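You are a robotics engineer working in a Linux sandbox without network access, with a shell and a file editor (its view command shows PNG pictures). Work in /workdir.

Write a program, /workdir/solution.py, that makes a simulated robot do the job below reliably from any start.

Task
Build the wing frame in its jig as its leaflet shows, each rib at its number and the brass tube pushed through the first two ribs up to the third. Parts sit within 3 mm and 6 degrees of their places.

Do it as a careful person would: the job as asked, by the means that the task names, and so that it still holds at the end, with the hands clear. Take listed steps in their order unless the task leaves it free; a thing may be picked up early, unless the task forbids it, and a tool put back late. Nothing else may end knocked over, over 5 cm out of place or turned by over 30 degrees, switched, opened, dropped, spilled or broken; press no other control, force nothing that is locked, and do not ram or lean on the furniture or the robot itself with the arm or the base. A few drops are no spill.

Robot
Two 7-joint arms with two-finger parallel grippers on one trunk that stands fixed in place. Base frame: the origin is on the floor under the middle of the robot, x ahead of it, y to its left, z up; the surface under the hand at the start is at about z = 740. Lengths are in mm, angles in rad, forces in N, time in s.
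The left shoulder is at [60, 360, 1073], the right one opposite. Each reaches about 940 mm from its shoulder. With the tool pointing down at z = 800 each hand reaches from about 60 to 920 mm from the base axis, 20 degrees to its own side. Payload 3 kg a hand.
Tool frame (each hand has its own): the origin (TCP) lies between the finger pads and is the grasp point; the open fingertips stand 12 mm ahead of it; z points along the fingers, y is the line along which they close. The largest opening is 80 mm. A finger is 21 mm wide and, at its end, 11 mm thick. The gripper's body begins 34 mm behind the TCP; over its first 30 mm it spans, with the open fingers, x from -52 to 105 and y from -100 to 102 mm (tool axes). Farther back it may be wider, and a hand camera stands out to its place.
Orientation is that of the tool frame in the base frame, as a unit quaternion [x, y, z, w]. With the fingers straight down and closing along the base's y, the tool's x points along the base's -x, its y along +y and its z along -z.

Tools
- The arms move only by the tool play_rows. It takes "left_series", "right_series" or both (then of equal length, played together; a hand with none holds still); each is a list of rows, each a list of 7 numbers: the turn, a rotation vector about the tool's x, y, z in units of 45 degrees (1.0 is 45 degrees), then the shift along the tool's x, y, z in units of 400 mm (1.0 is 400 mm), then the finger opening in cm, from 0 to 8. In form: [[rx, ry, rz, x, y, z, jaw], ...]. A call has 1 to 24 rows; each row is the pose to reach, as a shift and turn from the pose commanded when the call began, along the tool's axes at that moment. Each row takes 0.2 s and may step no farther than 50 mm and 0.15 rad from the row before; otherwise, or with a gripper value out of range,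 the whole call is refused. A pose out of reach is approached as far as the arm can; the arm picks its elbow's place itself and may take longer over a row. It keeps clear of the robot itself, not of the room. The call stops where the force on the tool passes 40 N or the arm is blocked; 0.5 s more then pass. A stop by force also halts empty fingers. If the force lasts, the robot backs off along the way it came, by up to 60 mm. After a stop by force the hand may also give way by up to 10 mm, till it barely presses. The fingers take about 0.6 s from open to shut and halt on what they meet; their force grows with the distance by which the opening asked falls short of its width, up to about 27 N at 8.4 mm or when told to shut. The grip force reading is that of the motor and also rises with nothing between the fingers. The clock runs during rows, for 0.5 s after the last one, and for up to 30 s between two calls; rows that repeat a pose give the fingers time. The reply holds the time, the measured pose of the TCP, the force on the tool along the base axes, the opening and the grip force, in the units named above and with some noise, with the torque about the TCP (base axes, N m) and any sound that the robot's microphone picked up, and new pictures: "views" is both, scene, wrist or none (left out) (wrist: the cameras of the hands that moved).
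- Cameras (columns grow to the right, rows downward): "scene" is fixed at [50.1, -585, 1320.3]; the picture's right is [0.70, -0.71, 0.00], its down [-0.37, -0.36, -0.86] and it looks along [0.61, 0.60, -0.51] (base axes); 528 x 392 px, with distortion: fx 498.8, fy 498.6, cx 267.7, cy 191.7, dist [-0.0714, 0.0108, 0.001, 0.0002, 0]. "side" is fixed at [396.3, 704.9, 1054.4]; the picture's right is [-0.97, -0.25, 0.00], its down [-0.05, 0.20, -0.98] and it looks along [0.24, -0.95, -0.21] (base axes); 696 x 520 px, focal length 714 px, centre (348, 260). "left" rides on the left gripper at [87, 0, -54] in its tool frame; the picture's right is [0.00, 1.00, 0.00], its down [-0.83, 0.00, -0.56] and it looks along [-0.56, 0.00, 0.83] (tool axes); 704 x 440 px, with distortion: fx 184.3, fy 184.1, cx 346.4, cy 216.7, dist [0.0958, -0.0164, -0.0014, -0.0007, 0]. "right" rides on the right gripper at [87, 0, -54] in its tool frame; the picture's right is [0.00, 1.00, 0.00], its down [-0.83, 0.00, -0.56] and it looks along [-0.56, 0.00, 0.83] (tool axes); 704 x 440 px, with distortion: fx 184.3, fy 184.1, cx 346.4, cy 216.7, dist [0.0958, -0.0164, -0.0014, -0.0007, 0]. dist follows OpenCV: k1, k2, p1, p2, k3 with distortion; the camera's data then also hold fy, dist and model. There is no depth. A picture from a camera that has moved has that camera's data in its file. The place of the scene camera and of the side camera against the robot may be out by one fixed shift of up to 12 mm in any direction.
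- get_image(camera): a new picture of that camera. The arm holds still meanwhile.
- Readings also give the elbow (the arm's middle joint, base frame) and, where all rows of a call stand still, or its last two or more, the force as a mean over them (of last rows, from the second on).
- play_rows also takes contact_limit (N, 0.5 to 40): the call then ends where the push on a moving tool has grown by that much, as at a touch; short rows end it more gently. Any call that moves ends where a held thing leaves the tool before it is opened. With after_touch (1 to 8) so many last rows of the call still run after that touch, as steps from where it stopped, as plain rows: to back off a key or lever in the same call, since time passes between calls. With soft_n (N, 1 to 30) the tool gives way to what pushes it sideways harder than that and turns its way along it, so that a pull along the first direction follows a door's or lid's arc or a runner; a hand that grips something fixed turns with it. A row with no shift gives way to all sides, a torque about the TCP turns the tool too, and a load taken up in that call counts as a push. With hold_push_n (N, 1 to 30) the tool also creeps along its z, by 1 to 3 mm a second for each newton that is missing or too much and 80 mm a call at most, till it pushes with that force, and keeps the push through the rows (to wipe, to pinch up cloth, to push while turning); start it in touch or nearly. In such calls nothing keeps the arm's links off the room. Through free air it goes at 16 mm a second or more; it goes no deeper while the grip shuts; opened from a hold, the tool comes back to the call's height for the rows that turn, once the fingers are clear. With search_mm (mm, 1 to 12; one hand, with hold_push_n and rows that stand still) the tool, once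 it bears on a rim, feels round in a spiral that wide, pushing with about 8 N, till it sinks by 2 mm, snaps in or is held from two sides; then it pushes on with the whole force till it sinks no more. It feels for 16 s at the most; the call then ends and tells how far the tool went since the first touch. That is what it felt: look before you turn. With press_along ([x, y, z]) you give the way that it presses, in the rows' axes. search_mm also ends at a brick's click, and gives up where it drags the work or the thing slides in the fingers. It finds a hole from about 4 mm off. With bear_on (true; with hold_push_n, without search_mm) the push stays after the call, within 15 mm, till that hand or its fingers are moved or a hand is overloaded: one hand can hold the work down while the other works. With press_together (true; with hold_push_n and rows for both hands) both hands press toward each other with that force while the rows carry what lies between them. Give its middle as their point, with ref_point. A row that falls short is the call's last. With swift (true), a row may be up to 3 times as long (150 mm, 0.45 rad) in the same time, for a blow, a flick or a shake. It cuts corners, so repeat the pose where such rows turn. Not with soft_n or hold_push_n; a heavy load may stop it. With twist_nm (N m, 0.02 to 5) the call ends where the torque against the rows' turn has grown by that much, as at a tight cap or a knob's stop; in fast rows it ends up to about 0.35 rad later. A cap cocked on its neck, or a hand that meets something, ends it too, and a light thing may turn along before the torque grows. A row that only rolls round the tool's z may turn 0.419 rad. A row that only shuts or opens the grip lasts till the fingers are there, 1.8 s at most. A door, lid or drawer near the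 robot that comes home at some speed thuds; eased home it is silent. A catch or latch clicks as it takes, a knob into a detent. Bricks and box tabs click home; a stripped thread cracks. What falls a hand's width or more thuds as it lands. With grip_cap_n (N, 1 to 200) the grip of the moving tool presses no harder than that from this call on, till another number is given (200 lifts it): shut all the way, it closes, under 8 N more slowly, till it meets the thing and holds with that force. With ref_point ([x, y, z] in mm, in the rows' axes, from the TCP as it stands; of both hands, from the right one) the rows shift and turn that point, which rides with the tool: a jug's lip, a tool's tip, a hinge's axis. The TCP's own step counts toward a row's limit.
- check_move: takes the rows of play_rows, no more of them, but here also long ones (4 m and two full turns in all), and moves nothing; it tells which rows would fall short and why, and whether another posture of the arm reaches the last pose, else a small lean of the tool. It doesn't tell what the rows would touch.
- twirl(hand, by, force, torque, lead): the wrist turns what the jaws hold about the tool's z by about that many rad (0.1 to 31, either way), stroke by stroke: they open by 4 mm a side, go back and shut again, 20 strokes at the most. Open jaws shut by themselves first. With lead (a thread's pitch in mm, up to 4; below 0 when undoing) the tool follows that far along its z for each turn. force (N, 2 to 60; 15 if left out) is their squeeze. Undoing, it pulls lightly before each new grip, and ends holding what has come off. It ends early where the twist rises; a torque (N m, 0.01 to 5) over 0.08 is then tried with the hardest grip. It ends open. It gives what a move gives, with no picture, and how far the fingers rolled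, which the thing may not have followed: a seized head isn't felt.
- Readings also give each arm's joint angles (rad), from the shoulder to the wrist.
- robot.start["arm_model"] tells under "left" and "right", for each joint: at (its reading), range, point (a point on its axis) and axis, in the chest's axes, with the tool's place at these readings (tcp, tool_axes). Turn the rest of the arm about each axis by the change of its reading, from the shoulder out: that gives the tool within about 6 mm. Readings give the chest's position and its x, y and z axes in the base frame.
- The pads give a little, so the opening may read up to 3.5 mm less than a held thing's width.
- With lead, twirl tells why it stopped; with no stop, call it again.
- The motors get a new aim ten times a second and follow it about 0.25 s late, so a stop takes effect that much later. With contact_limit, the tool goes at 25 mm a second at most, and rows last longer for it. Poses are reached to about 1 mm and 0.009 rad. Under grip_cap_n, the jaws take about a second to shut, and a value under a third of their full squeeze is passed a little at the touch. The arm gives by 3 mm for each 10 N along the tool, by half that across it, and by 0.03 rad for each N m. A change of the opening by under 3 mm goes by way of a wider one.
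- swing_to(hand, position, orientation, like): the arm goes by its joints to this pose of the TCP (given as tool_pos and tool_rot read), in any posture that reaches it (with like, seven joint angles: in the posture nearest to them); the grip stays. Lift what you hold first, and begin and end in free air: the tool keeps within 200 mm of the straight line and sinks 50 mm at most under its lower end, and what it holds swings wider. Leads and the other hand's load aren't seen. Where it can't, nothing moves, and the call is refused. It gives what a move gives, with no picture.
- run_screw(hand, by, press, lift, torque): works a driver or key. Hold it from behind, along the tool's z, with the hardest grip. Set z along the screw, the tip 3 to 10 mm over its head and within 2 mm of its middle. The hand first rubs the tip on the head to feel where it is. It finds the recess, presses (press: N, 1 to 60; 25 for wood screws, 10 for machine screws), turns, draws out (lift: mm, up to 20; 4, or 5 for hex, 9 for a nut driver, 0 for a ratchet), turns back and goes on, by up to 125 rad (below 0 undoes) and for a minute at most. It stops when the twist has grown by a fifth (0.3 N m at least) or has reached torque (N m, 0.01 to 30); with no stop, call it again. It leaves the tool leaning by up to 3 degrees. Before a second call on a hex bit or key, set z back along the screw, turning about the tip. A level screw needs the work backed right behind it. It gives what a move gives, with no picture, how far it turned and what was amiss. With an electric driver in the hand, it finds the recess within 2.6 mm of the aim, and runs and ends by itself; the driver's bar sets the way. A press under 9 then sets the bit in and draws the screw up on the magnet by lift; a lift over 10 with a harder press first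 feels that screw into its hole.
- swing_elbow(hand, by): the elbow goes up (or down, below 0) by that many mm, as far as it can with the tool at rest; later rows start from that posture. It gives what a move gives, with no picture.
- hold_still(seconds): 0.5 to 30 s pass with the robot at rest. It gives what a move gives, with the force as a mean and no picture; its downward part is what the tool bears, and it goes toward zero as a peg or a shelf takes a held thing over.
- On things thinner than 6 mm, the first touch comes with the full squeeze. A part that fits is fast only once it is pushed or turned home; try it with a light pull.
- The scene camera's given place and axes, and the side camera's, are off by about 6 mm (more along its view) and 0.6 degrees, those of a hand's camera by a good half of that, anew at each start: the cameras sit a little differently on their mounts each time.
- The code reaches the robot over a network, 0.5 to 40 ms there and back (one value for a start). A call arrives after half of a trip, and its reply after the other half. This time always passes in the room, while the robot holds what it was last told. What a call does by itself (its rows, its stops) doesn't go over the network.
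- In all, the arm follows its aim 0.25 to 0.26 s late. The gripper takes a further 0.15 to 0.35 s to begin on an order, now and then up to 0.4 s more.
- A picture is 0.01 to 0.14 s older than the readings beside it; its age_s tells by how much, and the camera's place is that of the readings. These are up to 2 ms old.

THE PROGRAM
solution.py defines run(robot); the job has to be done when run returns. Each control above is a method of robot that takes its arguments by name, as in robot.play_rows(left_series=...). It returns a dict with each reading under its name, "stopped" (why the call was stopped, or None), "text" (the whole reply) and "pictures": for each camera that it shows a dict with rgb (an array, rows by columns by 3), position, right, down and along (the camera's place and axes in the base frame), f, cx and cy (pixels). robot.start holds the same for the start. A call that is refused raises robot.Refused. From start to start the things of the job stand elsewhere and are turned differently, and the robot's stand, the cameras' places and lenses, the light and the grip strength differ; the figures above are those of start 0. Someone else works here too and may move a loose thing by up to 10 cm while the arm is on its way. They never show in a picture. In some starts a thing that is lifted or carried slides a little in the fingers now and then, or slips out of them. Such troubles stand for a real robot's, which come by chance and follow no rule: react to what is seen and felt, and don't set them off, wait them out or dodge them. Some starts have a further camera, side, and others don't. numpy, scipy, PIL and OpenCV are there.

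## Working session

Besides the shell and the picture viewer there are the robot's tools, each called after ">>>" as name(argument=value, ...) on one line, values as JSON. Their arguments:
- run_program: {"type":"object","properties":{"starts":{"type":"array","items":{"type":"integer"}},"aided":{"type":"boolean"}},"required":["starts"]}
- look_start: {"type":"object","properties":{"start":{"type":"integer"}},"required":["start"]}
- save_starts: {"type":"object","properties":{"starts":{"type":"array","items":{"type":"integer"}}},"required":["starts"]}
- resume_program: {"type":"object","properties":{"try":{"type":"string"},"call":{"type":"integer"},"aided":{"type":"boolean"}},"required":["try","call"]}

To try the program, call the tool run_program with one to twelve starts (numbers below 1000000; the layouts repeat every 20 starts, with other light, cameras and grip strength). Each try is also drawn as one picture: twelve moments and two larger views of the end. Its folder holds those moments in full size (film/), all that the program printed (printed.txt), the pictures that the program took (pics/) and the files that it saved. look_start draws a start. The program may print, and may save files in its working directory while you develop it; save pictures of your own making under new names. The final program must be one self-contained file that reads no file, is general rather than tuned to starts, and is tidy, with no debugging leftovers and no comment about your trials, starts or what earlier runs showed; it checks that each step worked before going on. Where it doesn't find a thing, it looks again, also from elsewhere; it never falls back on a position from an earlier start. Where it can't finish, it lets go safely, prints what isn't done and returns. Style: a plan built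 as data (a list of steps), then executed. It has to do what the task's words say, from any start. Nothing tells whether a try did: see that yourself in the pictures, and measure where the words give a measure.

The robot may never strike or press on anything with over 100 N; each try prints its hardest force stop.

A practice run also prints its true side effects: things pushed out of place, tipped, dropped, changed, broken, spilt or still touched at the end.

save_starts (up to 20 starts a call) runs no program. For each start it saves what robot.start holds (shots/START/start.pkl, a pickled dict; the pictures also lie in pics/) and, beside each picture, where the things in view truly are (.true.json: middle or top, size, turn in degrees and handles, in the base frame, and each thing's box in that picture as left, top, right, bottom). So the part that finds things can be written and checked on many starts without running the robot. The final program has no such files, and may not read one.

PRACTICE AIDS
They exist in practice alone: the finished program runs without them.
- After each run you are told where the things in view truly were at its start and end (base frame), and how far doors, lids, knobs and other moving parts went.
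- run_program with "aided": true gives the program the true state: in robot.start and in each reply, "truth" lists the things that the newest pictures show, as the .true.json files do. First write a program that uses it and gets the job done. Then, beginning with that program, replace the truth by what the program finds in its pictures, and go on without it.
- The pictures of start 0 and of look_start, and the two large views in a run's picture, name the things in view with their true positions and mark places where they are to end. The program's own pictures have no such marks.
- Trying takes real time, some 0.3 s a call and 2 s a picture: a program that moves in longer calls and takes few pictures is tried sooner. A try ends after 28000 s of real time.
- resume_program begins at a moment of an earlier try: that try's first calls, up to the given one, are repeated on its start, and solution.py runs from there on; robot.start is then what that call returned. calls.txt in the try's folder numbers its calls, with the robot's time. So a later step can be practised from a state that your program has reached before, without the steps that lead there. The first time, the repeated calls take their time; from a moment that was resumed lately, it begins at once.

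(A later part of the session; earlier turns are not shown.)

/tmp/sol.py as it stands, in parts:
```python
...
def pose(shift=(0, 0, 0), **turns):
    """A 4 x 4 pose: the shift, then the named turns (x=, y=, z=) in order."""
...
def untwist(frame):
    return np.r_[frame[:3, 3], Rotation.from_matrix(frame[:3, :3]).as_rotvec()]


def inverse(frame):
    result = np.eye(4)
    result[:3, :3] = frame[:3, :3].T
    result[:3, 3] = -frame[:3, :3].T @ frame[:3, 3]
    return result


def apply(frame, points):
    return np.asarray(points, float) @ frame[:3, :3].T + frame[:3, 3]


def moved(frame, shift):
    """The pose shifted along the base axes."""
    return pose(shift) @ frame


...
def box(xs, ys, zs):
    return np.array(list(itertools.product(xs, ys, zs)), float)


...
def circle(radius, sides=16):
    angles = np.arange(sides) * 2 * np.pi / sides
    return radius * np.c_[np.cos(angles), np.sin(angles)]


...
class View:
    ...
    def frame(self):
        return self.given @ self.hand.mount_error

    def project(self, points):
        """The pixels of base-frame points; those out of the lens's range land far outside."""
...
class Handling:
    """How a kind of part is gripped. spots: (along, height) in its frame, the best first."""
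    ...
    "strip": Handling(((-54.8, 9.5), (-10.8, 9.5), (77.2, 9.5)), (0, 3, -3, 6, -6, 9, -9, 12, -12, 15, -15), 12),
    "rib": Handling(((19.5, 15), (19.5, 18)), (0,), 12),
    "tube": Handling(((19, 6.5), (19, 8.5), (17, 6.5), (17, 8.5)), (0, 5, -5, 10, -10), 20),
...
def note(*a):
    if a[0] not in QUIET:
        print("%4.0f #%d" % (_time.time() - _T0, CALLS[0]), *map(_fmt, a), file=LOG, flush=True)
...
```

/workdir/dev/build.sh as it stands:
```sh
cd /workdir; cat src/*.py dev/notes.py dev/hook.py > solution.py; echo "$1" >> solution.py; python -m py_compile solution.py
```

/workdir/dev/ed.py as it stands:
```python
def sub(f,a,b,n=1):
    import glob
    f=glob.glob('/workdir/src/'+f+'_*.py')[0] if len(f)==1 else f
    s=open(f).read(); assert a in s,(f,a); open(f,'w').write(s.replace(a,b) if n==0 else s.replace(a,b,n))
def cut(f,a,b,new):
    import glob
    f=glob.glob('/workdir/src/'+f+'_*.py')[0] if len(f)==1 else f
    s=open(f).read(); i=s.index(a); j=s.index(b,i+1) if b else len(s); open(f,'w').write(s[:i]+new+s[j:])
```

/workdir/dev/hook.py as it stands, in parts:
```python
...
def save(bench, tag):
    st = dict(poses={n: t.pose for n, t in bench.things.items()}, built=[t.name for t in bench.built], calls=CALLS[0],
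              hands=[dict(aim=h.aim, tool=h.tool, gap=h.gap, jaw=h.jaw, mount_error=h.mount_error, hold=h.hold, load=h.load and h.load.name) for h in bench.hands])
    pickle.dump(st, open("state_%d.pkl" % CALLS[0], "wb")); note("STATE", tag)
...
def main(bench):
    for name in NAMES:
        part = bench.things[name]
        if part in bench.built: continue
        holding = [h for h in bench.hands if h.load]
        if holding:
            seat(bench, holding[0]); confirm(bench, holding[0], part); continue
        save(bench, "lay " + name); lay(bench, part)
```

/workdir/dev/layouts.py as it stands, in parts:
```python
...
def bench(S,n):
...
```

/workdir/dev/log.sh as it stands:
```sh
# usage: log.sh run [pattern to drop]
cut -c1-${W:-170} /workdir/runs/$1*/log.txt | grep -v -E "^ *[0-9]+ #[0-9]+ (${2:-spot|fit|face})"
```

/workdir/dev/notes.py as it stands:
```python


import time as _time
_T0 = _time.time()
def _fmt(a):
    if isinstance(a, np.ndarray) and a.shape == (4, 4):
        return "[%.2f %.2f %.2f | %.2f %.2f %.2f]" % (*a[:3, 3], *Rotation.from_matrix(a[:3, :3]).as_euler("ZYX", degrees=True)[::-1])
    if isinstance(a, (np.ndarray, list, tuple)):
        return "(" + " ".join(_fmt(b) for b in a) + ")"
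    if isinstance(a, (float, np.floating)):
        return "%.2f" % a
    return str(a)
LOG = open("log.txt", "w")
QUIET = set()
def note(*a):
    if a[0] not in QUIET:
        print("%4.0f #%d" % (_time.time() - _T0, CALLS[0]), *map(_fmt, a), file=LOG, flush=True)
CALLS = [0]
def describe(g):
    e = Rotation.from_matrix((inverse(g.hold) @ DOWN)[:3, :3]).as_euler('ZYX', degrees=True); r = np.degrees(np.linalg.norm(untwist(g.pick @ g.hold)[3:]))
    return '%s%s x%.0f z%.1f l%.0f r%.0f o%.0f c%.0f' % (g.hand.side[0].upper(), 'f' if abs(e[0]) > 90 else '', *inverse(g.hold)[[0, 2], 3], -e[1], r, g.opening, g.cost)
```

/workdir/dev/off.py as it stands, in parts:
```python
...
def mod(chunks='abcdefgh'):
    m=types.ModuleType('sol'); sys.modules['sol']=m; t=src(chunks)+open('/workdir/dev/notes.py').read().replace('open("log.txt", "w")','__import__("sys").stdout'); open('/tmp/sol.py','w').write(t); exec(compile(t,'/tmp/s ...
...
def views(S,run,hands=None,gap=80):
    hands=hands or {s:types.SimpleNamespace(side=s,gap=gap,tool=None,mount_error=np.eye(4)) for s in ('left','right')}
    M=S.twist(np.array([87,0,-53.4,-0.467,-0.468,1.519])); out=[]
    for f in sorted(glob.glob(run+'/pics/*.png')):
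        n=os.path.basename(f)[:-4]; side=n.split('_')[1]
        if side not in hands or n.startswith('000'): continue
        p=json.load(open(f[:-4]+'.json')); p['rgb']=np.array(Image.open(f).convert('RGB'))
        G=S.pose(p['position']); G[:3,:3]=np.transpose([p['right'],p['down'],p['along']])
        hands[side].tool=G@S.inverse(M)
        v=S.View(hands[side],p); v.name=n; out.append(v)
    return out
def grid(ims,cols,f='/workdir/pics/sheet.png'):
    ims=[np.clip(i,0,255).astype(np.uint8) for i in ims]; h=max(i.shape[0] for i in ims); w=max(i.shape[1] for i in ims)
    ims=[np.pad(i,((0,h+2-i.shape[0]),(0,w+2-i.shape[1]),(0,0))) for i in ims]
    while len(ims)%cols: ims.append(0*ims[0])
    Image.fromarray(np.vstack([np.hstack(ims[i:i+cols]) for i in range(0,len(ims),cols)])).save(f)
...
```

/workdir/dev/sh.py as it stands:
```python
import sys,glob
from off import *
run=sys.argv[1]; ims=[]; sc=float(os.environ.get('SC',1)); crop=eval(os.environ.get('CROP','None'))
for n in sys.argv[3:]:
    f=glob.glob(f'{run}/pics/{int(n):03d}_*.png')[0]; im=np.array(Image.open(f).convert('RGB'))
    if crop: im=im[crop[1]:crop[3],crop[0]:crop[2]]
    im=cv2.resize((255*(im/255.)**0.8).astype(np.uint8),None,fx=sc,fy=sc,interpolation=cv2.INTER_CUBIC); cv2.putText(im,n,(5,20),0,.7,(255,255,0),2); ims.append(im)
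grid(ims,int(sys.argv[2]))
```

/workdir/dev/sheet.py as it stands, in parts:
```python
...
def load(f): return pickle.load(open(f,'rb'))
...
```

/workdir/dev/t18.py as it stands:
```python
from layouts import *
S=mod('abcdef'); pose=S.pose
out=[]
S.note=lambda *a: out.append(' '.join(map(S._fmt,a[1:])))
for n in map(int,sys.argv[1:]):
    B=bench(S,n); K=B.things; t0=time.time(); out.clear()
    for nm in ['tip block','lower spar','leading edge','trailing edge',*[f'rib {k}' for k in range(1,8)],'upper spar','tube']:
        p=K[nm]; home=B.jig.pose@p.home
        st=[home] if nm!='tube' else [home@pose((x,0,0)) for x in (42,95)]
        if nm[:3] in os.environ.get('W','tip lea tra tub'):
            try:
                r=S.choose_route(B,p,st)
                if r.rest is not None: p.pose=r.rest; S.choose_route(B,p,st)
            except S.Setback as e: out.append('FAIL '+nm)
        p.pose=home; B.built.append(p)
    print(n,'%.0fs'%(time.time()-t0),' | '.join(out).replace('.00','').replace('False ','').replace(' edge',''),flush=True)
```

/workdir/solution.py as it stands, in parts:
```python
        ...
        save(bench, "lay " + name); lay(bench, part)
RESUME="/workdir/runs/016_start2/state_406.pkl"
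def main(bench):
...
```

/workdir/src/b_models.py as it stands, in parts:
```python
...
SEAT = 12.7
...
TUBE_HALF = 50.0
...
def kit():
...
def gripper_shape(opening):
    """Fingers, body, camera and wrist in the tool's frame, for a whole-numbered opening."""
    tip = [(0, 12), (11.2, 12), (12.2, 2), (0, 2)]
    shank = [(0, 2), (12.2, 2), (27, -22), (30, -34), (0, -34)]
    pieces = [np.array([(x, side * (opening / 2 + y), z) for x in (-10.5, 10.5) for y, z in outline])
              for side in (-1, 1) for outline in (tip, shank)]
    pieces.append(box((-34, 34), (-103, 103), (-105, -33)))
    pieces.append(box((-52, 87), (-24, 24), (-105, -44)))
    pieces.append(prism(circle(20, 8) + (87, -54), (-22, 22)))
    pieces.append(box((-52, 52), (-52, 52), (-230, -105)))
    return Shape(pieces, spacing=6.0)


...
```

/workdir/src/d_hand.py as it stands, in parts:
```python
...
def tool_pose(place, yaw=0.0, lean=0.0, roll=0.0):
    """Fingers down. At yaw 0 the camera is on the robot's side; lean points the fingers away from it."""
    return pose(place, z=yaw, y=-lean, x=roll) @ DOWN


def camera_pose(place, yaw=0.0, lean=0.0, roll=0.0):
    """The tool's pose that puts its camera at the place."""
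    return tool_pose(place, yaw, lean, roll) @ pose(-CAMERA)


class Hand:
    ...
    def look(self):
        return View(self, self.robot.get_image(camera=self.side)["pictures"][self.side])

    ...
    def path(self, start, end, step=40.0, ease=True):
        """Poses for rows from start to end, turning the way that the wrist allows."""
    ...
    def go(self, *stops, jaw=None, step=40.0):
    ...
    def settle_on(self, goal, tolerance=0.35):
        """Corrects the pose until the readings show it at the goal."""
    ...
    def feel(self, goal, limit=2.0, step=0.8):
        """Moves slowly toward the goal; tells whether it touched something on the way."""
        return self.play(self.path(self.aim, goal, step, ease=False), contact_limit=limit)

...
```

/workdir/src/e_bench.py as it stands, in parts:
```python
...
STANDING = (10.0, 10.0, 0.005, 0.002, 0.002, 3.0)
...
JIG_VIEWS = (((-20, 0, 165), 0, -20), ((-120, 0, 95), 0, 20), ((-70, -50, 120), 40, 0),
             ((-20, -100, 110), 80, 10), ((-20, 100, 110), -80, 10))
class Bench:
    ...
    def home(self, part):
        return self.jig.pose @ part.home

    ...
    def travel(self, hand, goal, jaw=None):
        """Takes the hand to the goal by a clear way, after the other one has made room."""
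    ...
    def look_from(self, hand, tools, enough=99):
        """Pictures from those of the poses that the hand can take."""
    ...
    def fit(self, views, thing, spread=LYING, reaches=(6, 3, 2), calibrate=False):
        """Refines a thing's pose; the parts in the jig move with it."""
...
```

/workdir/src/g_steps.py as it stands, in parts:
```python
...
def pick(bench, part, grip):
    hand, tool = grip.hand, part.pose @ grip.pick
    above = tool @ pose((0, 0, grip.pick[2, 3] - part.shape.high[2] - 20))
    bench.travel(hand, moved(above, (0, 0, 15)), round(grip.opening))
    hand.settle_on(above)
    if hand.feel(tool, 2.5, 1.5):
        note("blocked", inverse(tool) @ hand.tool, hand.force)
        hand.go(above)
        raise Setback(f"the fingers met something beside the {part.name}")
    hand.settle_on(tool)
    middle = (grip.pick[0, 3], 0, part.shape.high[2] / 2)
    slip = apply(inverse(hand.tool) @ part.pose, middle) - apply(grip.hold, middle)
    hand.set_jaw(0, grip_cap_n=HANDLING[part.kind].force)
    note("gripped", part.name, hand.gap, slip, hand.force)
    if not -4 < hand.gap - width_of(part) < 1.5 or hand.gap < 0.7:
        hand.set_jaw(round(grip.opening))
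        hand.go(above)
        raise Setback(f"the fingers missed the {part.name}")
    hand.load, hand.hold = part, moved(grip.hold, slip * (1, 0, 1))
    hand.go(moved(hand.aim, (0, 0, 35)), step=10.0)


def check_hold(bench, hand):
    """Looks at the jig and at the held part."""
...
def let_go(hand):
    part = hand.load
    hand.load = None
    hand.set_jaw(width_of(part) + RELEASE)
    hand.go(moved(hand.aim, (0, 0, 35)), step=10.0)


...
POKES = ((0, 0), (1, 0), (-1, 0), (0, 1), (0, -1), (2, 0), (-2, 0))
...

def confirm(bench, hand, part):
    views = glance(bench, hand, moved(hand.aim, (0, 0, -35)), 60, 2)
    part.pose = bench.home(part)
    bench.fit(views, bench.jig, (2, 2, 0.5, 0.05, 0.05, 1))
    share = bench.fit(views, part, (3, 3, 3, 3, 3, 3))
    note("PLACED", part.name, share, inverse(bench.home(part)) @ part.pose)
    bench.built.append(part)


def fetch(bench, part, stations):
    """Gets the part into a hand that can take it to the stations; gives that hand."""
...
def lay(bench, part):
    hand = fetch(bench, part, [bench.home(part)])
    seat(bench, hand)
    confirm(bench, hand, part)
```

>>> resume_program(try="016_start2", call=406, aided=true)

```text
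start 2: the program ran to its end; ended at 791 s after 72 calls; force stops 0; side effects: none; picture: runs/017_start2/film.png
truly, at the start (base frame, mm): wing jig middle [539.0, -220.0, 763.0], turned -90.0 degrees; first rib middle [542.0, 94.0, 762.0], turned -16.0 degrees; second rib middle [634.0, 66.0, 762.0], turned -16.0 degrees; third rib middle [479.0, 107.0, 762.0], turned -16.0 degrees; fourth rib middle [571.0, 79.0, 762.0], turned -16.0 degrees; fifth rib middle [447.0, 112.0, 762.0], turned -16.0 degrees; sixth rib middle [601.0, 67.0, 762.0], turned -16.0 degrees; seventh rib middle [508.0, 91.0, 762.0], turned -16.0 degrees; spruce spar middle [700.0, -220.0, 761.0], turned -90.0 degrees; spruce spar middle [723.0, -220.0, 761.0], turned -90.0 degrees; balsa leading edge middle [746.0, -220.0, 763.0], turned -90.0 degrees; balsa trailing edge middle [773.0, -220.0, 761.0], turned -90.0 degrees; brass joiner tube middle [677.0, -220.0, 762.0], turned -90.0 degrees; balsa tip block middle [721.0, 39.0, 750.0], turned -15.0 degrees; rib holder middle [538.0, 79.0, 749.0], turned -16.0 degrees; brass nose weight middle [480.0, -520.0, 752.0], turned -90.0 degrees
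truly, at the end (base frame, mm): wing jig middle [539.0, -220.0, 763.0], turned -90.0 degrees; first rib middle [545.0, -60.0, 779.0], turned -91.0 degrees; second rib middle [534.0, -104.0, 778.0], turned -90.0 degrees; third rib middle [479.0, 107.0, 762.0], turned -15.0 degrees; fourth rib middle [569.0, 80.0, 762.0], turned -15.0 degrees; fifth rib middle [447.0, 112.0, 762.0], turned -15.0 degrees; sixth rib middle [601.0, 67.0, 762.0], turned -15.0 degrees; seventh rib middle [508.0, 91.0, 762.0], turned -15.0 degrees; spruce spar middle [700.0, -220.0, 761.0], turned -90.0 degrees; spruce spar middle [505.0, -203.0, 771.0], turned -90.0 degrees; balsa leading edge middle [471.0, -203.0, 772.0], turned -87.0 degrees; balsa trailing edge middle [590.0, -204.0, 770.0], turned -98.0 degrees; brass joiner tube middle [677.0, -220.0, 762.0], turned -90.0 degrees; balsa tip block middle [526.0, -365.0, 777.0], turned -91.0 degrees; brass nose weight middle [480.0, -520.0, 752.0], turned -90.0 degrees; brown mailer right back ear middle [454.0, 430.0, 741.0], turned to 0.0 degrees (shut 90.0, open 0.0)
truly, parts that move: brown mailer right back ear turns from 90 (shut) to 0 (open) degrees: 0 at the start, 0 to 0 on the way, 0 at the end
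```

```bash
cd /workdir; sh dev/log.sh 017; ls runs/017*/pics | grep png | tr '\n' ' '
```

```text
 151 #411 probe rib3 16 True [-0.65 -0.82 -1.13 | -0.16 0.02 -0.13] (0.12 -1.07 0.10) 16.80
 159 #423 probe rib3 11 False [0.19 -0.43 5.97 | -0.09 -0.07 -0.13] (-0.77 0.94 0.80) 12.10
 168 #435 probe rib3 8 False [-0.10 0.38 6.27 | 0.25 0.05 0.19] (0.09 0.70 -0.50) 8.00
 174 #441 probe rib3 22 True [0.66 -0.25 -1.03 | -0.16 0.02 -0.13] (-0.20 -0.36 -0.10) 22.20
 180 #448 probe empty 16 True [-0.01 0.24 -1.20 | -0.18 -0.14 0.12] (0.41 -0.01 -0.00) 16.20
 187 #459 probe empty 4 True [-0.65 -0.21 -0.30 | -0.25 -0.05 0.12] (0.04 -0.22 0.60) 4.80
 195 #471 probe rib6 16 False [0.50 0.10 6.16 | 0.32 -0.04 0.18] (-0.04 0.22 -0.30) 15.90
453_right.png 459_right.png 472_right.png 484_right.png 491_right.png 498_right.png 509_right.png 522_right.png 
```

```bash
cd /workdir; ls runs/017_start2/film; python dev/sh.py runs/017_start2 2 453 459 472 498 509 522
```

```text
00_399s.png
01_429s.png
02_455s.png
03_504s.png
04_531s.png
05_560s.png
06_590s.png
07_624s.png
08_657s.png
09_731s.png
10_769s.png
11_791s.png
```

View /workdir/runs/017_start2/film.png

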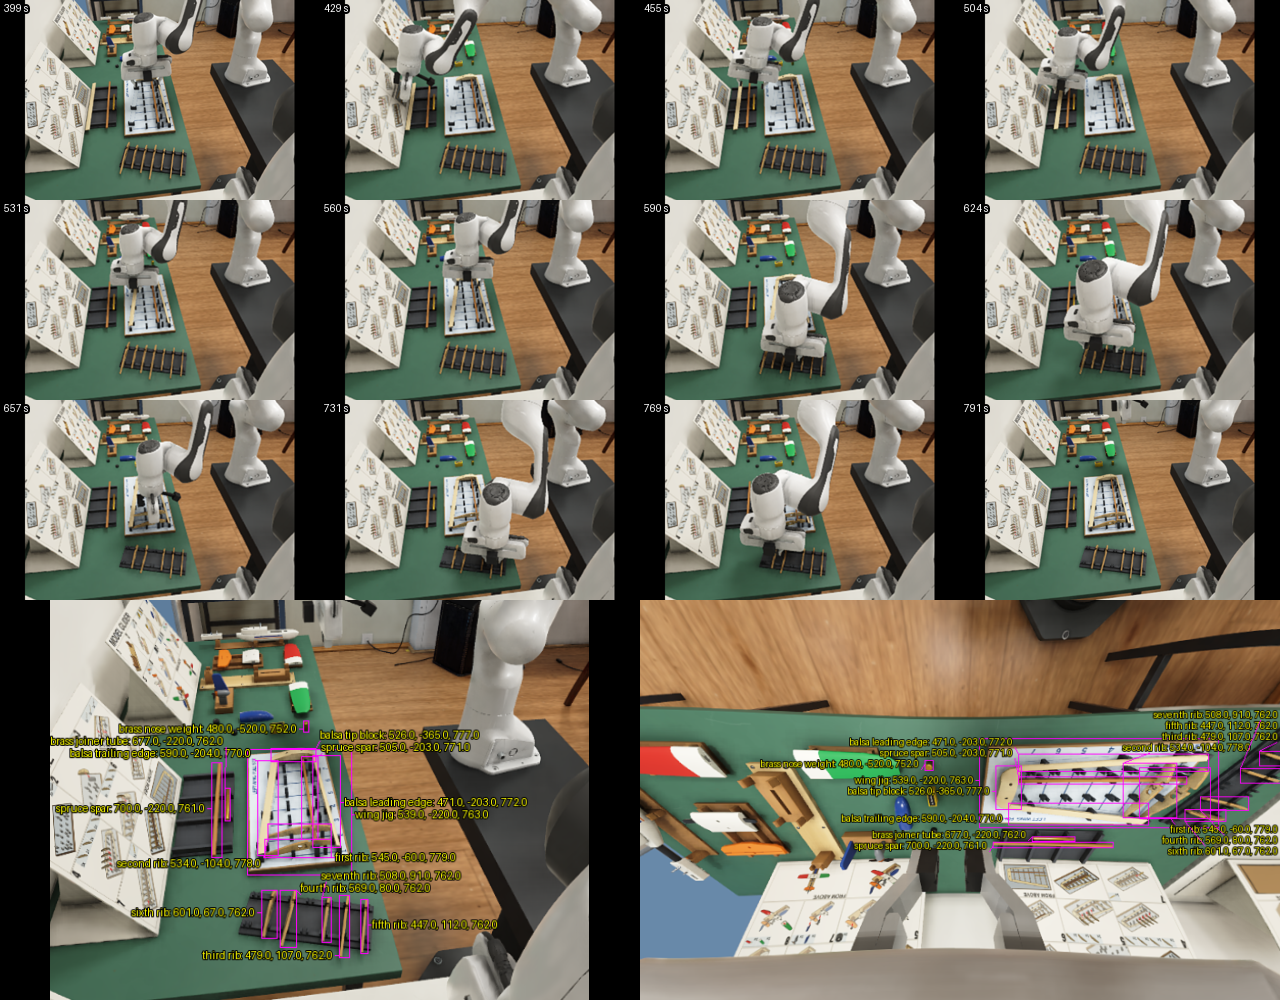

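```bash
cd /workdir; python - <<'E'
import sys; sys.path.insert(0,'dev')
from off import *
ims=[]
for f in ('07_624s','08_657s','09_731s','10_769s'):
    im=np.array(Image.open(f'runs/017_start2/film/{f}.png').convert('RGB')); print(im.shape)
    h,w=im.shape[:2]; im=im[int(h*.25):,int(w*.2):int(w*.8)]
    ims.append(cv2.resize(im,None,fx=640/im.shape[1],fy=640/im.shape[1],interpolation=cv2.INTER_CUBIC))
grid(ims,2,'/workdir/pics/s2.png')
E
```

```text
(400, 640, 3)
(400, 640, 3)
(400, 640, 3)
(400, 640, 3)
```

View /workdir/pics/sheet.png

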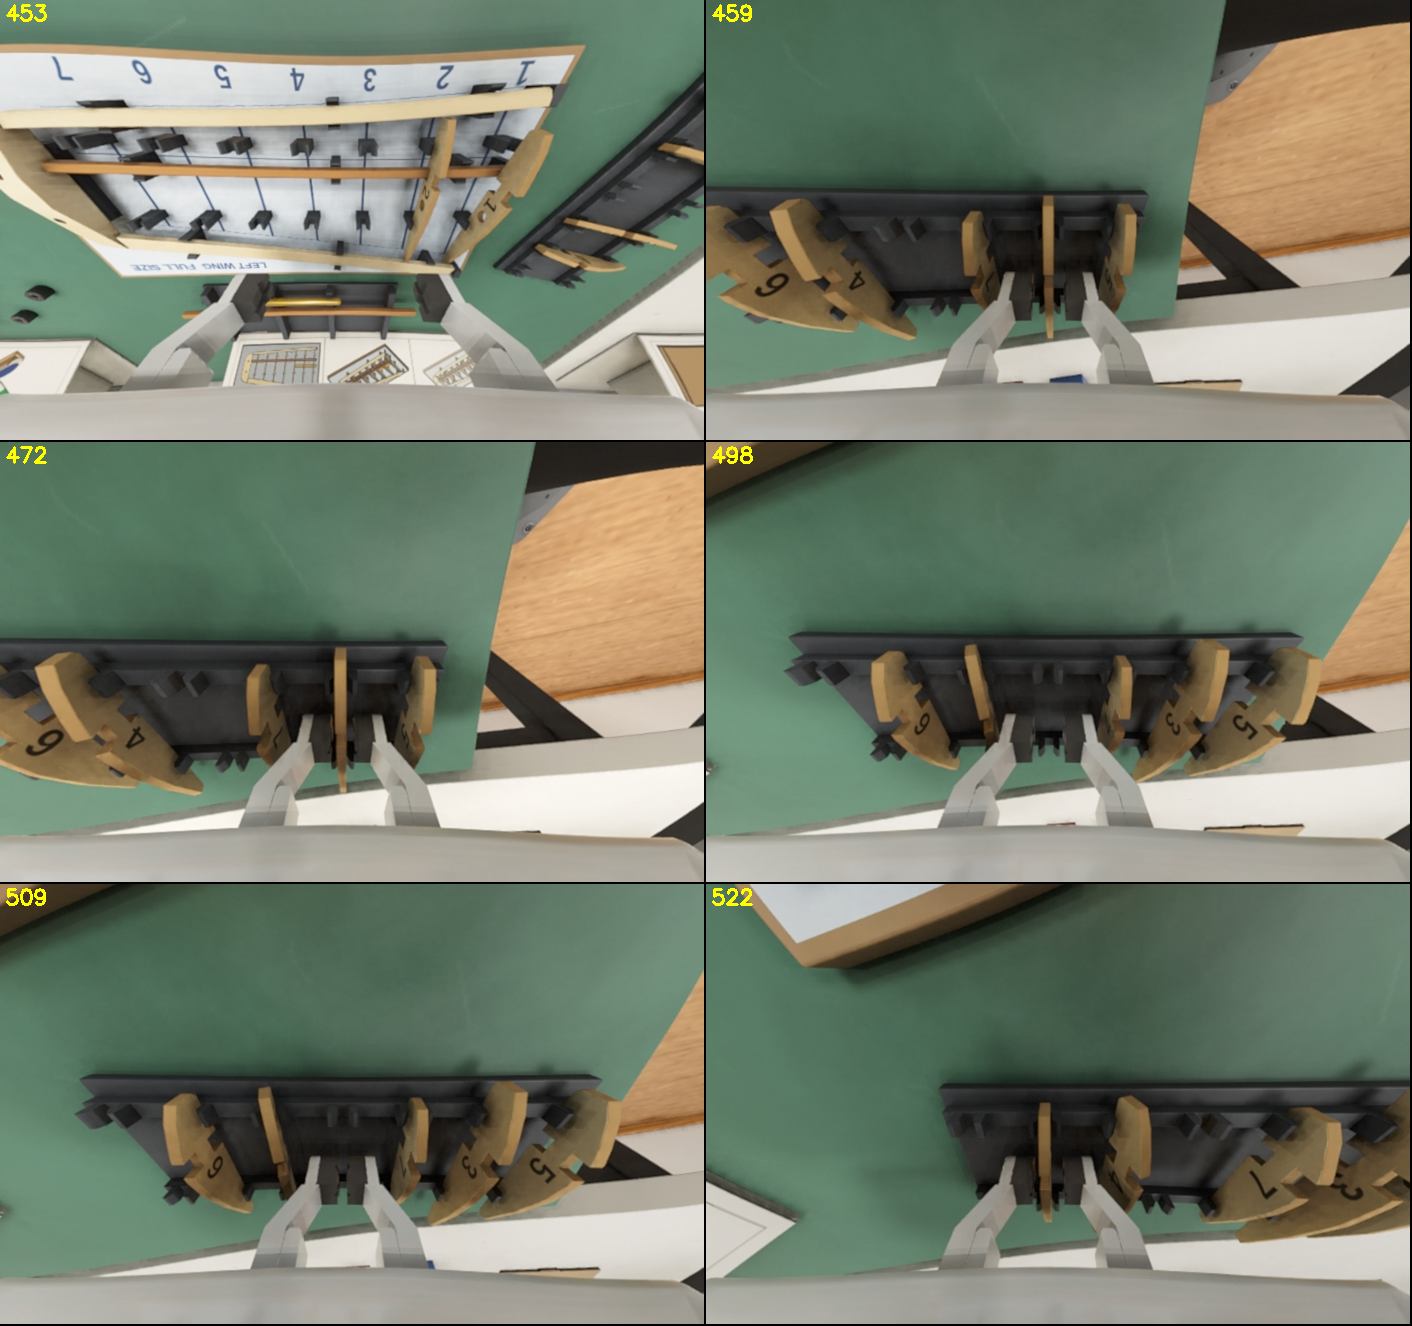

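```bash
cd /workdir; cat > /tmp/x.py <<'E'
def main(bench):
    save(bench,"start")
    hand=bench.hands[0]
    top=bench.jig.pose@pose((-33.5,170.4,SEAT+19.9))
    # tool y along jig y (yaw 0), then tool x along jig y (yaw 90: camera on the tip side)
    for yaw,reach,zs in ((0,36,(9,4,0,-2,-4,-6,-10,-14,-18)),(90,22,(9,2,-3,-7,-12,-18))):
        op=8
        side=0 if yaw==0 else 10
        bench.travel(hand,top@tool_pose((side,reach,40),yaw),op)
        for z in zs:
            hand.go(top@tool_pose((side,reach,z),yaw),step=10)
            hand.settle_on(top@tool_pose((side,reach-2,z),yaw))
            t=hand.feel(top@tool_pose((side,5,z),yaw),1.5,0.8)
            p=(inverse(top)@hand.tool)[:3,3]
            note("probe",yaw,z,t,p,"extent",p[1]-(hand.gap/2 if yaw==0 else 0),hand.force)
            hand.go(top@tool_pose((side,reach,z),yaw),step=10)
        hand.go(top@tool_pose((side,reach,40),yaw))
    # shoulder heights at several lateral offsets
    for y in (14,17,20,23,26,29):
        bench.travel(hand,top@tool_pose((0,y+4,25),0),8)
        hand.settle_on(top@tool_pose((0,y+4,14),0))
        t=hand.feel(top@tool_pose((0,y+4,-18),0),1.5,0.8)
        p=(inverse(top)@hand.tool)[:3,3]
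        note("down",y,t,p,"y",p[1]-hand.gap/2,hand.force)
        hand.go(top@tool_pose((0,y+4,25),0))
E
sh dev/build.sh "$(cat /tmp/x.py)"
```

```text
(no output)
```

>>> run_program(starts=[2], aided=true)

```text
start 2: the program ran to its end; ended at 392 s after 239 calls; force stops 0; side effects: none; picture: runs/018_start2/film.png
truly, at the start (base frame, mm): wing jig middle [539.0, -220.0, 763.0], turned -90.0 degrees; first rib middle [542.0, 94.0, 762.0], turned -16.0 degrees; second rib middle [634.0, 66.0, 762.0], turned -16.0 degrees; third rib middle [479.0, 107.0, 762.0], turned -16.0 degrees; fourth rib middle [571.0, 79.0, 762.0], turned -16.0 degrees; fifth rib middle [447.0, 112.0, 762.0], turned -16.0 degrees; sixth rib middle [601.0, 67.0, 762.0], turned -16.0 degrees; seventh rib middle [508.0, 91.0, 762.0], turned -16.0 degrees; spruce spar middle [700.0, -220.0, 761.0], turned -90.0 degrees; spruce spar middle [723.0, -220.0, 761.0], turned -90.0 degrees; balsa leading edge middle [746.0, -220.0, 763.0], turned -90.0 degrees; balsa trailing edge middle [773.0, -220.0, 761.0], turned -90.0 degrees; brass joiner tube middle [677.0, -220.0, 762.0], turned -90.0 degrees; balsa tip block middle [721.0, 39.0, 750.0], turned -15.0 degrees; rib holder middle [538.0, 79.0, 749.0], turned -16.0 degrees; brass nose weight middle [480.0, -520.0, 752.0], turned -90.0 degrees
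truly, at the end (base frame, mm): wing jig middle [539.0, -220.0, 763.0], turned -90.0 degrees; first rib middle [542.0, 94.0, 762.0], turned -16.0 degrees; second rib middle [634.0, 66.0, 762.0], turned -16.0 degrees; third rib middle [479.0, 107.0, 762.0], turned -16.0 degrees; fourth rib middle [571.0, 79.0, 762.0], turned -16.0 degrees; fifth rib middle [447.0, 112.0, 762.0], turned -16.0 degrees; sixth rib middle [601.0, 67.0, 762.0], turned -16.0 degrees; seventh rib middle [508.0, 91.0, 762.0], turned -16.0 degrees; spruce spar middle [700.0, -220.0, 761.0], turned -90.0 degrees; spruce spar middle [723.0, -220.0, 761.0], turned -90.0 degrees; balsa leading edge middle [746.0, -220.0, 763.0], turned -90.0 degrees; balsa trailing edge middle [773.0, -220.0, 761.0], turned -90.0 degrees; brass joiner tube middle [677.0, -220.0, 762.0], turned -90.0 degrees; balsa tip block middle [721.0, 39.0, 750.0], turned -15.0 degrees; brass nose weight middle [480.0, -520.0, 752.0], turned -90.0 degrees; brown mailer right back ear middle [454.0, 430.0, 741.0], turned to 0.0 degrees (shut 90.0, open 0.0)
truly, parts that move: brown mailer right back ear turns from 90 (shut) to 0 (open) degrees: 0 at the start, 0 to 0 on the way, 0 at the end; brown mailer right outer wall turns from 90 (shut) to 0 (open) degrees: -0 at the start, -0 to -0 on the way, -0 at the end
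```

```bash
cd /workdir; sh dev/log.sh 018
```

```text
  53 #43 mount right [2.51 -0.09 -1.57 | -0.10 -0.16 -0.06]
  54 #43 mount left [2.10 -2.45 -7.10 | -0.18 0.27 -0.13]
  62 #43 STATE start
  73 #54 probe 0 9 True (0.15 15.74 9.30) extent 11.64 (-0.30 0.60 0.40)
  79 #64 probe 0 4 True (1.05 15.94 4.10) extent 11.84 (-0.60 0.60 -0.40)
  85 #74 probe 0 0 True (-0.45 15.94 0.00) extent 12.04 (0.10 1.10 0.20)
  91 #84 probe 0 -2 True (0.65 15.84 -2.00) extent 11.99 (-0.10 0.40 0.10)
  97 #94 probe 0 -4 True (-0.14 26.34 -4.10) extent 22.49 (0.20 0.70 0.40)
 102 #104 probe 0 -6 True (0.36 26.54 -6.00) extent 22.69 (-1.20 0.00 -0.10)
 107 #114 probe 0 -10 True (-0.24 26.24 -9.70) extent 22.39 (-0.10 0.70 0.00)
 113 #124 probe 0 -14 True (0.56 26.34 -14.40) extent 22.49 (-0.40 1.00 0.40)
 118 #134 probe 0 -18 True (-0.24 26.64 -18.50) extent 22.69 (-0.30 1.40 0.30)
 127 #146 probe 90 9 True (10.45 11.04 9.70) extent 11.04 (0.20 1.20 -0.20)
 130 #150 probe 90 2 True (10.75 10.94 1.80) extent 10.94 (0.40 0.80 0.20)
 135 #160 probe 90 -3 True (9.65 11.14 -3.60) extent 11.14 (0.20 0.10 0.30)
 141 #170 probe 90 -7 True (9.95 12.04 -7.50) extent 12.04 (-0.10 -0.20 -0.10)
 145 #176 probe 90 -12 True (10.15 12.14 -11.60) extent 12.14 (1.00 -0.20 -0.10)
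 150 #186 probe 90 -18 True (9.45 12.14 -17.80) extent 12.14 (-0.60 -0.60 0.30)
 156 #191 down 14 True (-0.64 18.14 -3.80) y 14.19 (0.00 0.00 0.00)
 160 #195 down 17 True (0.06 20.54 -3.80) y 16.59 (0.00 -0.30 -0.10)
 166 #205 down 20 True (0.26 23.94 -3.70) y 19.94 (1.10 -0.20 0.20)
 173 #216 down 23 False (-0.24 26.94 -16.90) y 22.94 (0.20 -0.10 0.50)
 180 #227 down 26 False (0.96 29.04 -17.40) y 25.04 (0.20 -0.60 -0.40)
 186 #233 down 29 False (-0.74 32.84 -17.50) y 28.84 (-0.50 -0.80 0.20)
```

```bash
cd /workdir/dev; python - <<'E'
from ed import *
cut('b','    tip = [(0, 12)','    pieces.append(box((-34, 34)','''    pieces = [box((-half, half), side * (opening / 2 + np.array([0, thick])), zs) for side in (-1, 1)
              for half, thick, zs in ((10.9, 11.9, (-3.7, 12)), (12.1, 22.7, (-20, -3.7)), (12.1, 29, (-34, -20)))]
''')
sub('f','"rib": Handling(((19.5, 15), (19.5, 18)), (0,), 12)','"rib": Handling(((19.5, 19.5),), (0,), 20)')
E
cat > t21.py <<'E'
from off import *
S=mod('abcde'); pose=S.pose
st=pickle.load(open('/workdir/runs/016_start2/state_406.pkl','rb')); s0=pickle.load(open('/workdir/runs/016_start2/state_351.pkl','rb')); s1=pickle.load(open('/workdir/runs/016_start2/state_390.pkl','rb'))
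hands={s:types.SimpleNamespace(side=s,gap=80,tool=None,mount_error=h['mount_error']) for s,h in zip(('right','left'),st['hands'])}
V={v.name[:3]:v for v in views(S,'/workdir/runs/016_start2',hands)}
K=S.kit(); ims=[]
p0=pickle.load(open('/workdir/runs/016_start2/state_326.pkl','rb'))['poses']
for nm,P,names in (('rib 2',p0['rib 2'],('372','374','376','417','419')),('rib 1',p0['rib 1'],('372','374')),('rib 1',st['poses']['rib 1'],('411','413','450','452')),('rib 2',st['poses']['rib 2'],('450','452'))):
    t=K[nm]; t.pose=P; print(S.fit([V[n] for n in names],t,(3,3,2,2,2,2),[],(4,2,2)),S.untwist(S.inverse(P)@t.pose))
    for n in names:
        v=V[n]; eye=S.apply(S.inverse(t.pose),v.frame[:3,3])
        if abs(eye[1])<35: continue
        xs=np.arange(0,44,.1); zs=np.arange(22,-2,-.1)
        G=np.stack(np.broadcast_arrays(xs[None],2*np.sign(eye[1]),zs[:,None]),-1)
        im=cv2.remap(v.rgb,v.project(S.apply(t.pose,G)).astype(np.float32),None,cv2.INTER_CUBIC).clip(0,255); im=(255*(im/255)**.7).astype(np.uint8)
        cv2.circle(im,(220,130),44,(255,0,0),1); cv2.putText(im,f'{nm} {n} {eye.round()}',(5,15),0,.5,(255,255,0),1); ims.append(im)
grid(ims,3)
E
python t21.py
```

```text
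0.9396411092985318 [-0.39 -0.27 -0.33  0.   -0.   -0.  ]
0.9348659003831418 [-0.47 -0.4   0.26  0.01  0.    0.  ]
0.8 [ 0.07 -0.11  0.12 -0.    0.    0.  ]
0.7188755020080321 [ 0.05 -0.01  0.02  0.    0.    0.  ]
```

View /workdir/pics/sheet.png

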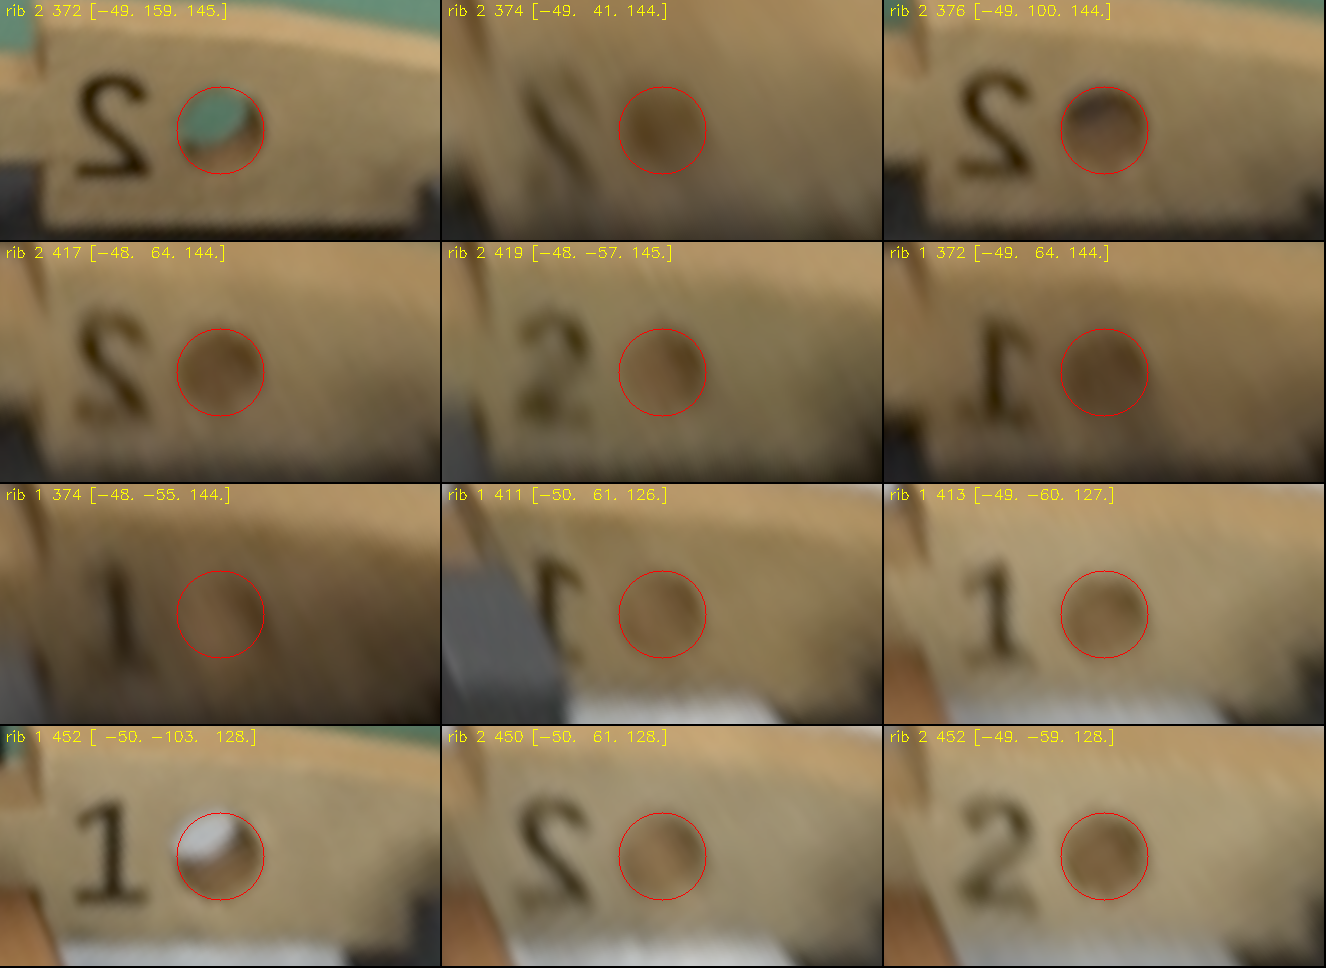

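```bash
cd /workdir/dev; python - <<'E'
from ed import *
sub('g','def confirm(','''# How far the tube stands out beyond its place when it meets ribs 1 and 2, and when the fingers have to let go.
AT_FIRST_RIB, AT_SECOND_RIB, LET_GO_AT = 88.0, 44.0, 59.5


def thread(bench, hand):
    """Feeds the held tube through ribs 1 and 2 as far as the fingers have room."""
    part = hand.load

    def tool_at(out, aside=0.0, up=0.0):
        return bench.home(part) @ pose((out, aside, up + 0.2)) @ inverse(hand.hold)

    bench.travel(hand, moved(tool_at(AT_FIRST_RIB + 7), (0, 0, 30)))
    check_hold(bench, hand)
    hand.go(tool_at(AT_FIRST_RIB + 7), step=12)
    for face, end in ((AT_FIRST_RIB, AT_SECOND_RIB + 3), (AT_SECOND_RIB, LET_GO_AT - inverse(hand.hold)[0, 3])):
        for aside, up in POKES:
            hand.settle_on(tool_at(face + 3, aside, up))
            note("before", face, inverse(bench.home(part)) @ part.pose, hand.force)
            stopped = hand.feel(tool_at(end, aside, up), 1.5, 0.8)
            note("fed", stopped, inverse(bench.home(part)) @ part.pose, hand.force)
            hand.look()
            if not stopped:
                break
    let_go(hand)


def push_home(bench, hand, part):
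    """Pushes the tube's end with the shut fingers till its other end is at rib 3."""
    def tool_at(out):
        return bench.home(part) @ tool_pose((TUBE_HALF + 10.9 + out, 0, 6.5))

    out = (inverse(bench.home(part)) @ part.pose)[0, 3]
    bench.travel(hand, moved(tool_at(out + 6), (0, 0, 30)), 0)
    hand.go(tool_at(out + 6), step=12)
    hand.settle_on(tool_at(out + 4))
    hand.look()
    for end in (3, 0.3):
        stopped = hand.feel(tool_at(end), 1.5, 1.0)
        note("pushed", stopped, inverse(tool_at(0)) @ hand.tool, hand.force)
        hand.look()
    hand.go(tool_at(8), moved(tool_at(8), (0, 0, 35)), step=10)


def fit_tube(bench, part):
    hand = fetch(bench, part, [bench.home(part) @ pose((out, 0, 0)) for out in (AT_SECOND_RIB - 2, AT_FIRST_RIB + 7)])
    thread(bench, hand)
    push_home(bench, hand, part)
    confirm(bench, hand, part)


def confirm(''')
sub('g','''    hand.load, hand.hold = part,''','''    note("TRUTH", part.name, part.pose)
    hand.load, hand.hold = part,''')
sub('g','''    note("TRUTH", part.name, part.pose)
''','')
sub('/workdir/dev/hook.py','''save(bench, "lay " + name); lay(bench, part)''','''save(bench, "lay " + name); (fit_tube if name == "tube" else lay)(bench, part)
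    views = []
    for hand in bench.hands[:1]:
        for y in (130, 20, -90):
            views += bench.look_from(hand, [bench.jig.pose @ pose((0, y, 0)) @ camera_pose(*v) for v in JIG_VIEWS[1:4]])
    bench.fit(views, bench.jig, STANDING)
    for part in bench.built:
        share = bench.fit(views, part, (3, 3, 3, 5, 3, 3)); note("FINAL", part.name, share, inverse(bench.home(part)) @ part.pose)''')
E
cd ..; sh dev/build.sh 'NAMES=["tip block","lower spar","leading edge","trailing edge"]+[f"rib {k}" for k in range(1,8)]+["upper spar","tube"]'; cd dev; W='rib upp tub' python t18.py 2 5 | cut -c1-900
```

```text
2 1s rib 1 3.33 0 R x20 z19.5 l0 r0 o16 c3 | rib 2 3.33 0 R x20 z19.5 l0 r0 o16 c3 | rib 3 3.33 0 R x20 z19.5 l0 r0 o16 c3 | rib 4 3.33 0 R x20 z19.5 l0 r0 o16 c3 | rib 5 3.33 0 R x20 z19.5 l0 r0 o16 c3 | rib 6 3.33 0 R x20 z19.5 l0 r0 o16 c3 | rib 7 3.33 0 R x20 z19.5 l0 r0 o16 c3 | upper spar 9.33 0 R x77 z9.5 l0 r0 o20 c9 | tube 12.33 0 R x17 z8.5 l0 r0 o20 c12
5 1s rib 1 3.33 0 R x20 z19.5 l0 r0 o16 c3 | rib 2 7.33 0 Lf x20 z19.5 l0 r0 o16 c7 | rib 3 3.33 0 R x20 z19.5 l0 r0 o16 c3 | rib 4 7.33 0 Lf x20 z19.5 l0 r0 o16 c7 | rib 5 3.33 0 R x20 z19.5 l0 r0 o16 c3 | rib 6 7.33 0 Lf x20 z19.5 l0 r0 o16 c7 | rib 7 3.33 0 R x20 z19.5 l0 r0 o16 c3 | upper spar 9.33 0 R x77 z9.5 l0 r0 o20 c9 | tube 10.40 0 R x19 z6.5 l-8 r0 o13 c10
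```

>>> run_program(starts=[2], aided=true)

```text
start 2: the program ran to its end; ended at 518 s after 288 calls; force stops 0; side effects: none; picture: runs/019_start2/film.png
truly, at the start (base frame, mm): wing jig middle [539.0, -220.0, 763.0], turned -90.0 degrees; first rib middle [542.0, 94.0, 762.0], turned -16.0 degrees; second rib middle [634.0, 66.0, 762.0], turned -16.0 degrees; third rib middle [479.0, 107.0, 762.0], turned -16.0 degrees; fourth rib middle [571.0, 79.0, 762.0], turned -16.0 degrees; fifth rib middle [447.0, 112.0, 762.0], turned -16.0 degrees; sixth rib middle [601.0, 67.0, 762.0], turned -16.0 degrees; seventh rib middle [508.0, 91.0, 762.0], turned -16.0 degrees; spruce spar middle [700.0, -220.0, 761.0], turned -90.0 degrees; spruce spar middle [723.0, -220.0, 761.0], turned -90.0 degrees; balsa leading edge middle [746.0, -220.0, 763.0], turned -90.0 degrees; balsa trailing edge middle [773.0, -220.0, 761.0], turned -90.0 degrees; brass joiner tube middle [677.0, -220.0, 762.0], turned -90.0 degrees; balsa tip block middle [721.0, 39.0, 750.0], turned -15.0 degrees; rib holder middle [538.0, 79.0, 749.0], turned -16.0 degrees; brass nose weight middle [480.0, -520.0, 752.0], turned -90.0 degrees
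truly, at the end (base frame, mm): wing jig middle [539.0, -220.0, 763.0], turned -90.0 degrees; first rib middle [542.0, 94.0, 762.0], turned -16.0 degrees; second rib middle [634.0, 66.0, 762.0], turned -16.0 degrees; third rib middle [479.0, 107.0, 762.0], turned -16.0 degrees; fourth rib middle [571.0, 79.0, 762.0], turned -16.0 degrees; fifth rib middle [447.0, 112.0, 762.0], turned -16.0 degrees; sixth rib middle [601.0, 67.0, 762.0], turned -16.0 degrees; seventh rib middle [508.0, 91.0, 762.0], turned -16.0 degrees; spruce spar middle [700.0, -220.0, 761.0], turned -90.0 degrees; spruce spar middle [505.0, -204.0, 770.0], turned -90.0 degrees; balsa leading edge middle [471.0, -203.0, 772.0], turned -87.0 degrees; balsa trailing edge middle [733.0, -220.0, 761.0], turned -91.0 degrees; brass joiner tube middle [677.0, -220.0, 762.0], turned -90.0 degrees; balsa tip block middle [526.0, -366.0, 777.0], turned -90.0 degrees; brass nose weight middle [480.0, -520.0, 752.0], turned -90.0 degrees; brown mailer right back ear middle [454.0, 430.0, 741.0], turned to 0.0 degrees (shut 90.0, open 0.0)
truly, parts that move: brown mailer right back ear turns from 90 (shut) to 0 (open) degrees: 0 at the start, 0 to 0 on the way, 0 at the end; brown mailer right outer wall turns from 90 (shut) to 0 (open) degrees: -0 at the start, -0 to -0 on the way, -0 at the end
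```

```bash
cd /workdir; sh dev/log.sh 019 'spot|face|press|fit (rib h|stick|jig|[a-z ]* [2-9] |rib . [2-9] )|STATE|above|rake ' | tail -130
```

```text
  52 #43 mount right [2.28 -0.08 -1.58 | -0.09 -0.09 -0.14]
  53 #43 mount left [2.10 -2.59 -7.23 | -0.20 0.31 -0.16]
  66 #43 route tip block 12.33 20 False R x-3 z15.0 l0 r0 o42 c3
  82 #51 route tip block 12.33 20 False R x-3 z15.0 l0 r0 o42 c3
  96 #72 raked False (-21.48 5.91 -0.18) (-21.28 5.60 -0.00) (-0.80 0.00 -0.70)
  99 #73 route tip block 3.33 0 False R x-3 z15.0 l0 r0 o42 c3
 112 #83 route tip block 3.33 0 False R x-3 z15.0 l0 r0 o42 c3
 119 #93 gripped tip block 29.50 (-0.22 0.07 -0.12) (0.03 -0.06 -0.11)
 126 #97 fit tip block 1 0.93 [525.21 -366.35 798.77 | 0.09 0.06 0.40] moved [0.29 -0.46 -0.45 | 0.09 0.06 0.17]
 132 #103 poke 0 0 [-0.28 0.00 0.72 | 0.03 -0.13 -0.41] (0.49 0.51 4.79)
 138 #109 PLACED tip block 0.96 [0.25 -0.39 0.12 | 0.19 0.09 -0.21]
 141 #109 route lower spar 21.47 0 False R x-55 z9.5 l0 r6 o11 c21
 151 #116 route lower spar 21.47 0 False R x-55 z9.5 l0 r6 o11 c21
 159 #128 gripped lower spar 7.00 (0.31 -0.41 -0.39) (-0.26 -0.12 -0.09)
 165 #132 fit lower spar 1 0.92 [505.31 -203.69 798.39 | 0.12 -0.31 90.07] moved [-0.00 0.50 -0.66 | -0.04 -0.15 -0.09]
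 172 #138 poke 0 0 [-0.45 -0.59 -0.04 | 0.13 -0.18 -0.03] (-0.25 1.46 4.56)
 178 #144 PLACED lower spar 0.97 [-0.87 -0.15 0.54 | 0.28 -0.16 0.02]
 185 #144 route leading edge 24.20 20 False R x-55 z9.5 l0 r9 o15 c15
 198 #150 route leading edge 24.20 20 False R x-55 z9.5 l0 r9 o15 c15
 211 #167 raked False (-23.11 0.48 0.16) (-22.00 -0.00 0.00) (0.20 0.40 0.20)
 214 #168 route leading edge 19.70 0 False R x-55 z9.5 l0 r9 o13 c20
 225 #174 route leading edge 19.70 0 False R x-55 z9.5 l0 r9 o13 c20
 234 #187 gripped leading edge 7.10 (-0.03 -0.29 0.13) (-0.09 -0.01 0.21)
 241 #191 fit leading edge 1 0.92 [469.98 -202.98 798.76 | 0.12 -0.14 92.81] moved [0.17 0.35 -0.51 | -0.04 -0.14 0.05]
 250 #202 poke 0 0 [0.25 -0.02 -0.46 | -0.03 -0.04 0.06] (-0.36 0.72 4.98)
 256 #208 PLACED leading edge 0.98 [0.58 0.47 0.48 | 2.59 -0.08 0.02]
 262 #208 route trailing edge 29.90 44 False R x-55 z9.5 l0 r9 o20 c20
 276 #215 route trailing edge 34.07 44 False R x-55 z9.5 l0 r9 o19 c24
 288 #232 raked True (-25.33 0.02 0.97) (-46.50 -0.05 -0.00) (-0.10 -0.50 2.00)
 294 #233 route trailing edge 38.87 20 False R x77 z9.5 l0 r9 o19 c30
 307 #239 route trailing edge 39.27 28 False R x77 z9.5 l0 r9 o19 c30
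 320 #258 raked True (-30.69 0.09 1.29) (-31.00 0.18 -0.00) (-0.40 0.00 1.50)
 323 #259 route trailing edge 23.87 0 False R x-55 z9.5 l0 r9 o19 c24
 334 #265 route trailing edge 34.10 8 False R x77 z9.5 l0 r9 o20 c26
 345 #282 raked False (-11.43 0.97 1.24) (-11.00 0.12 -0.00) (0.30 0.00 0.70)
 347 #283 Traceback (most recent call last):
  File "solution.py", line 1218, in run
    main(bench)
    ~~~~^^^^^^^
  File "solution.py", line 1231, in main
    save(bench, "lay " + name); (fit_tube if name == "tube" else lay)(bench, part)
                                ~~~~~~~~~~~~~~~~~~~~~~~~~~~~~~~~~~~~~^^^^^^^^^^^^^
  File "solution.py", line 1159, in lay
    hand = fetch(bench, part, [bench.home(part)])
  File "solution.py", line 1146, in fetch
    study(bench, part, choose_route(bench, part, stations))
                       ~~~~~~~~~~~~^^^^^^^^^^^^^^^^^^^^^^^
  File "solution.py", line 975, in choose_route
    raise Setback(f"there is no room to grip the {part.name}")
<run_path>.Setback: there is no room to grip the trailing edge
```

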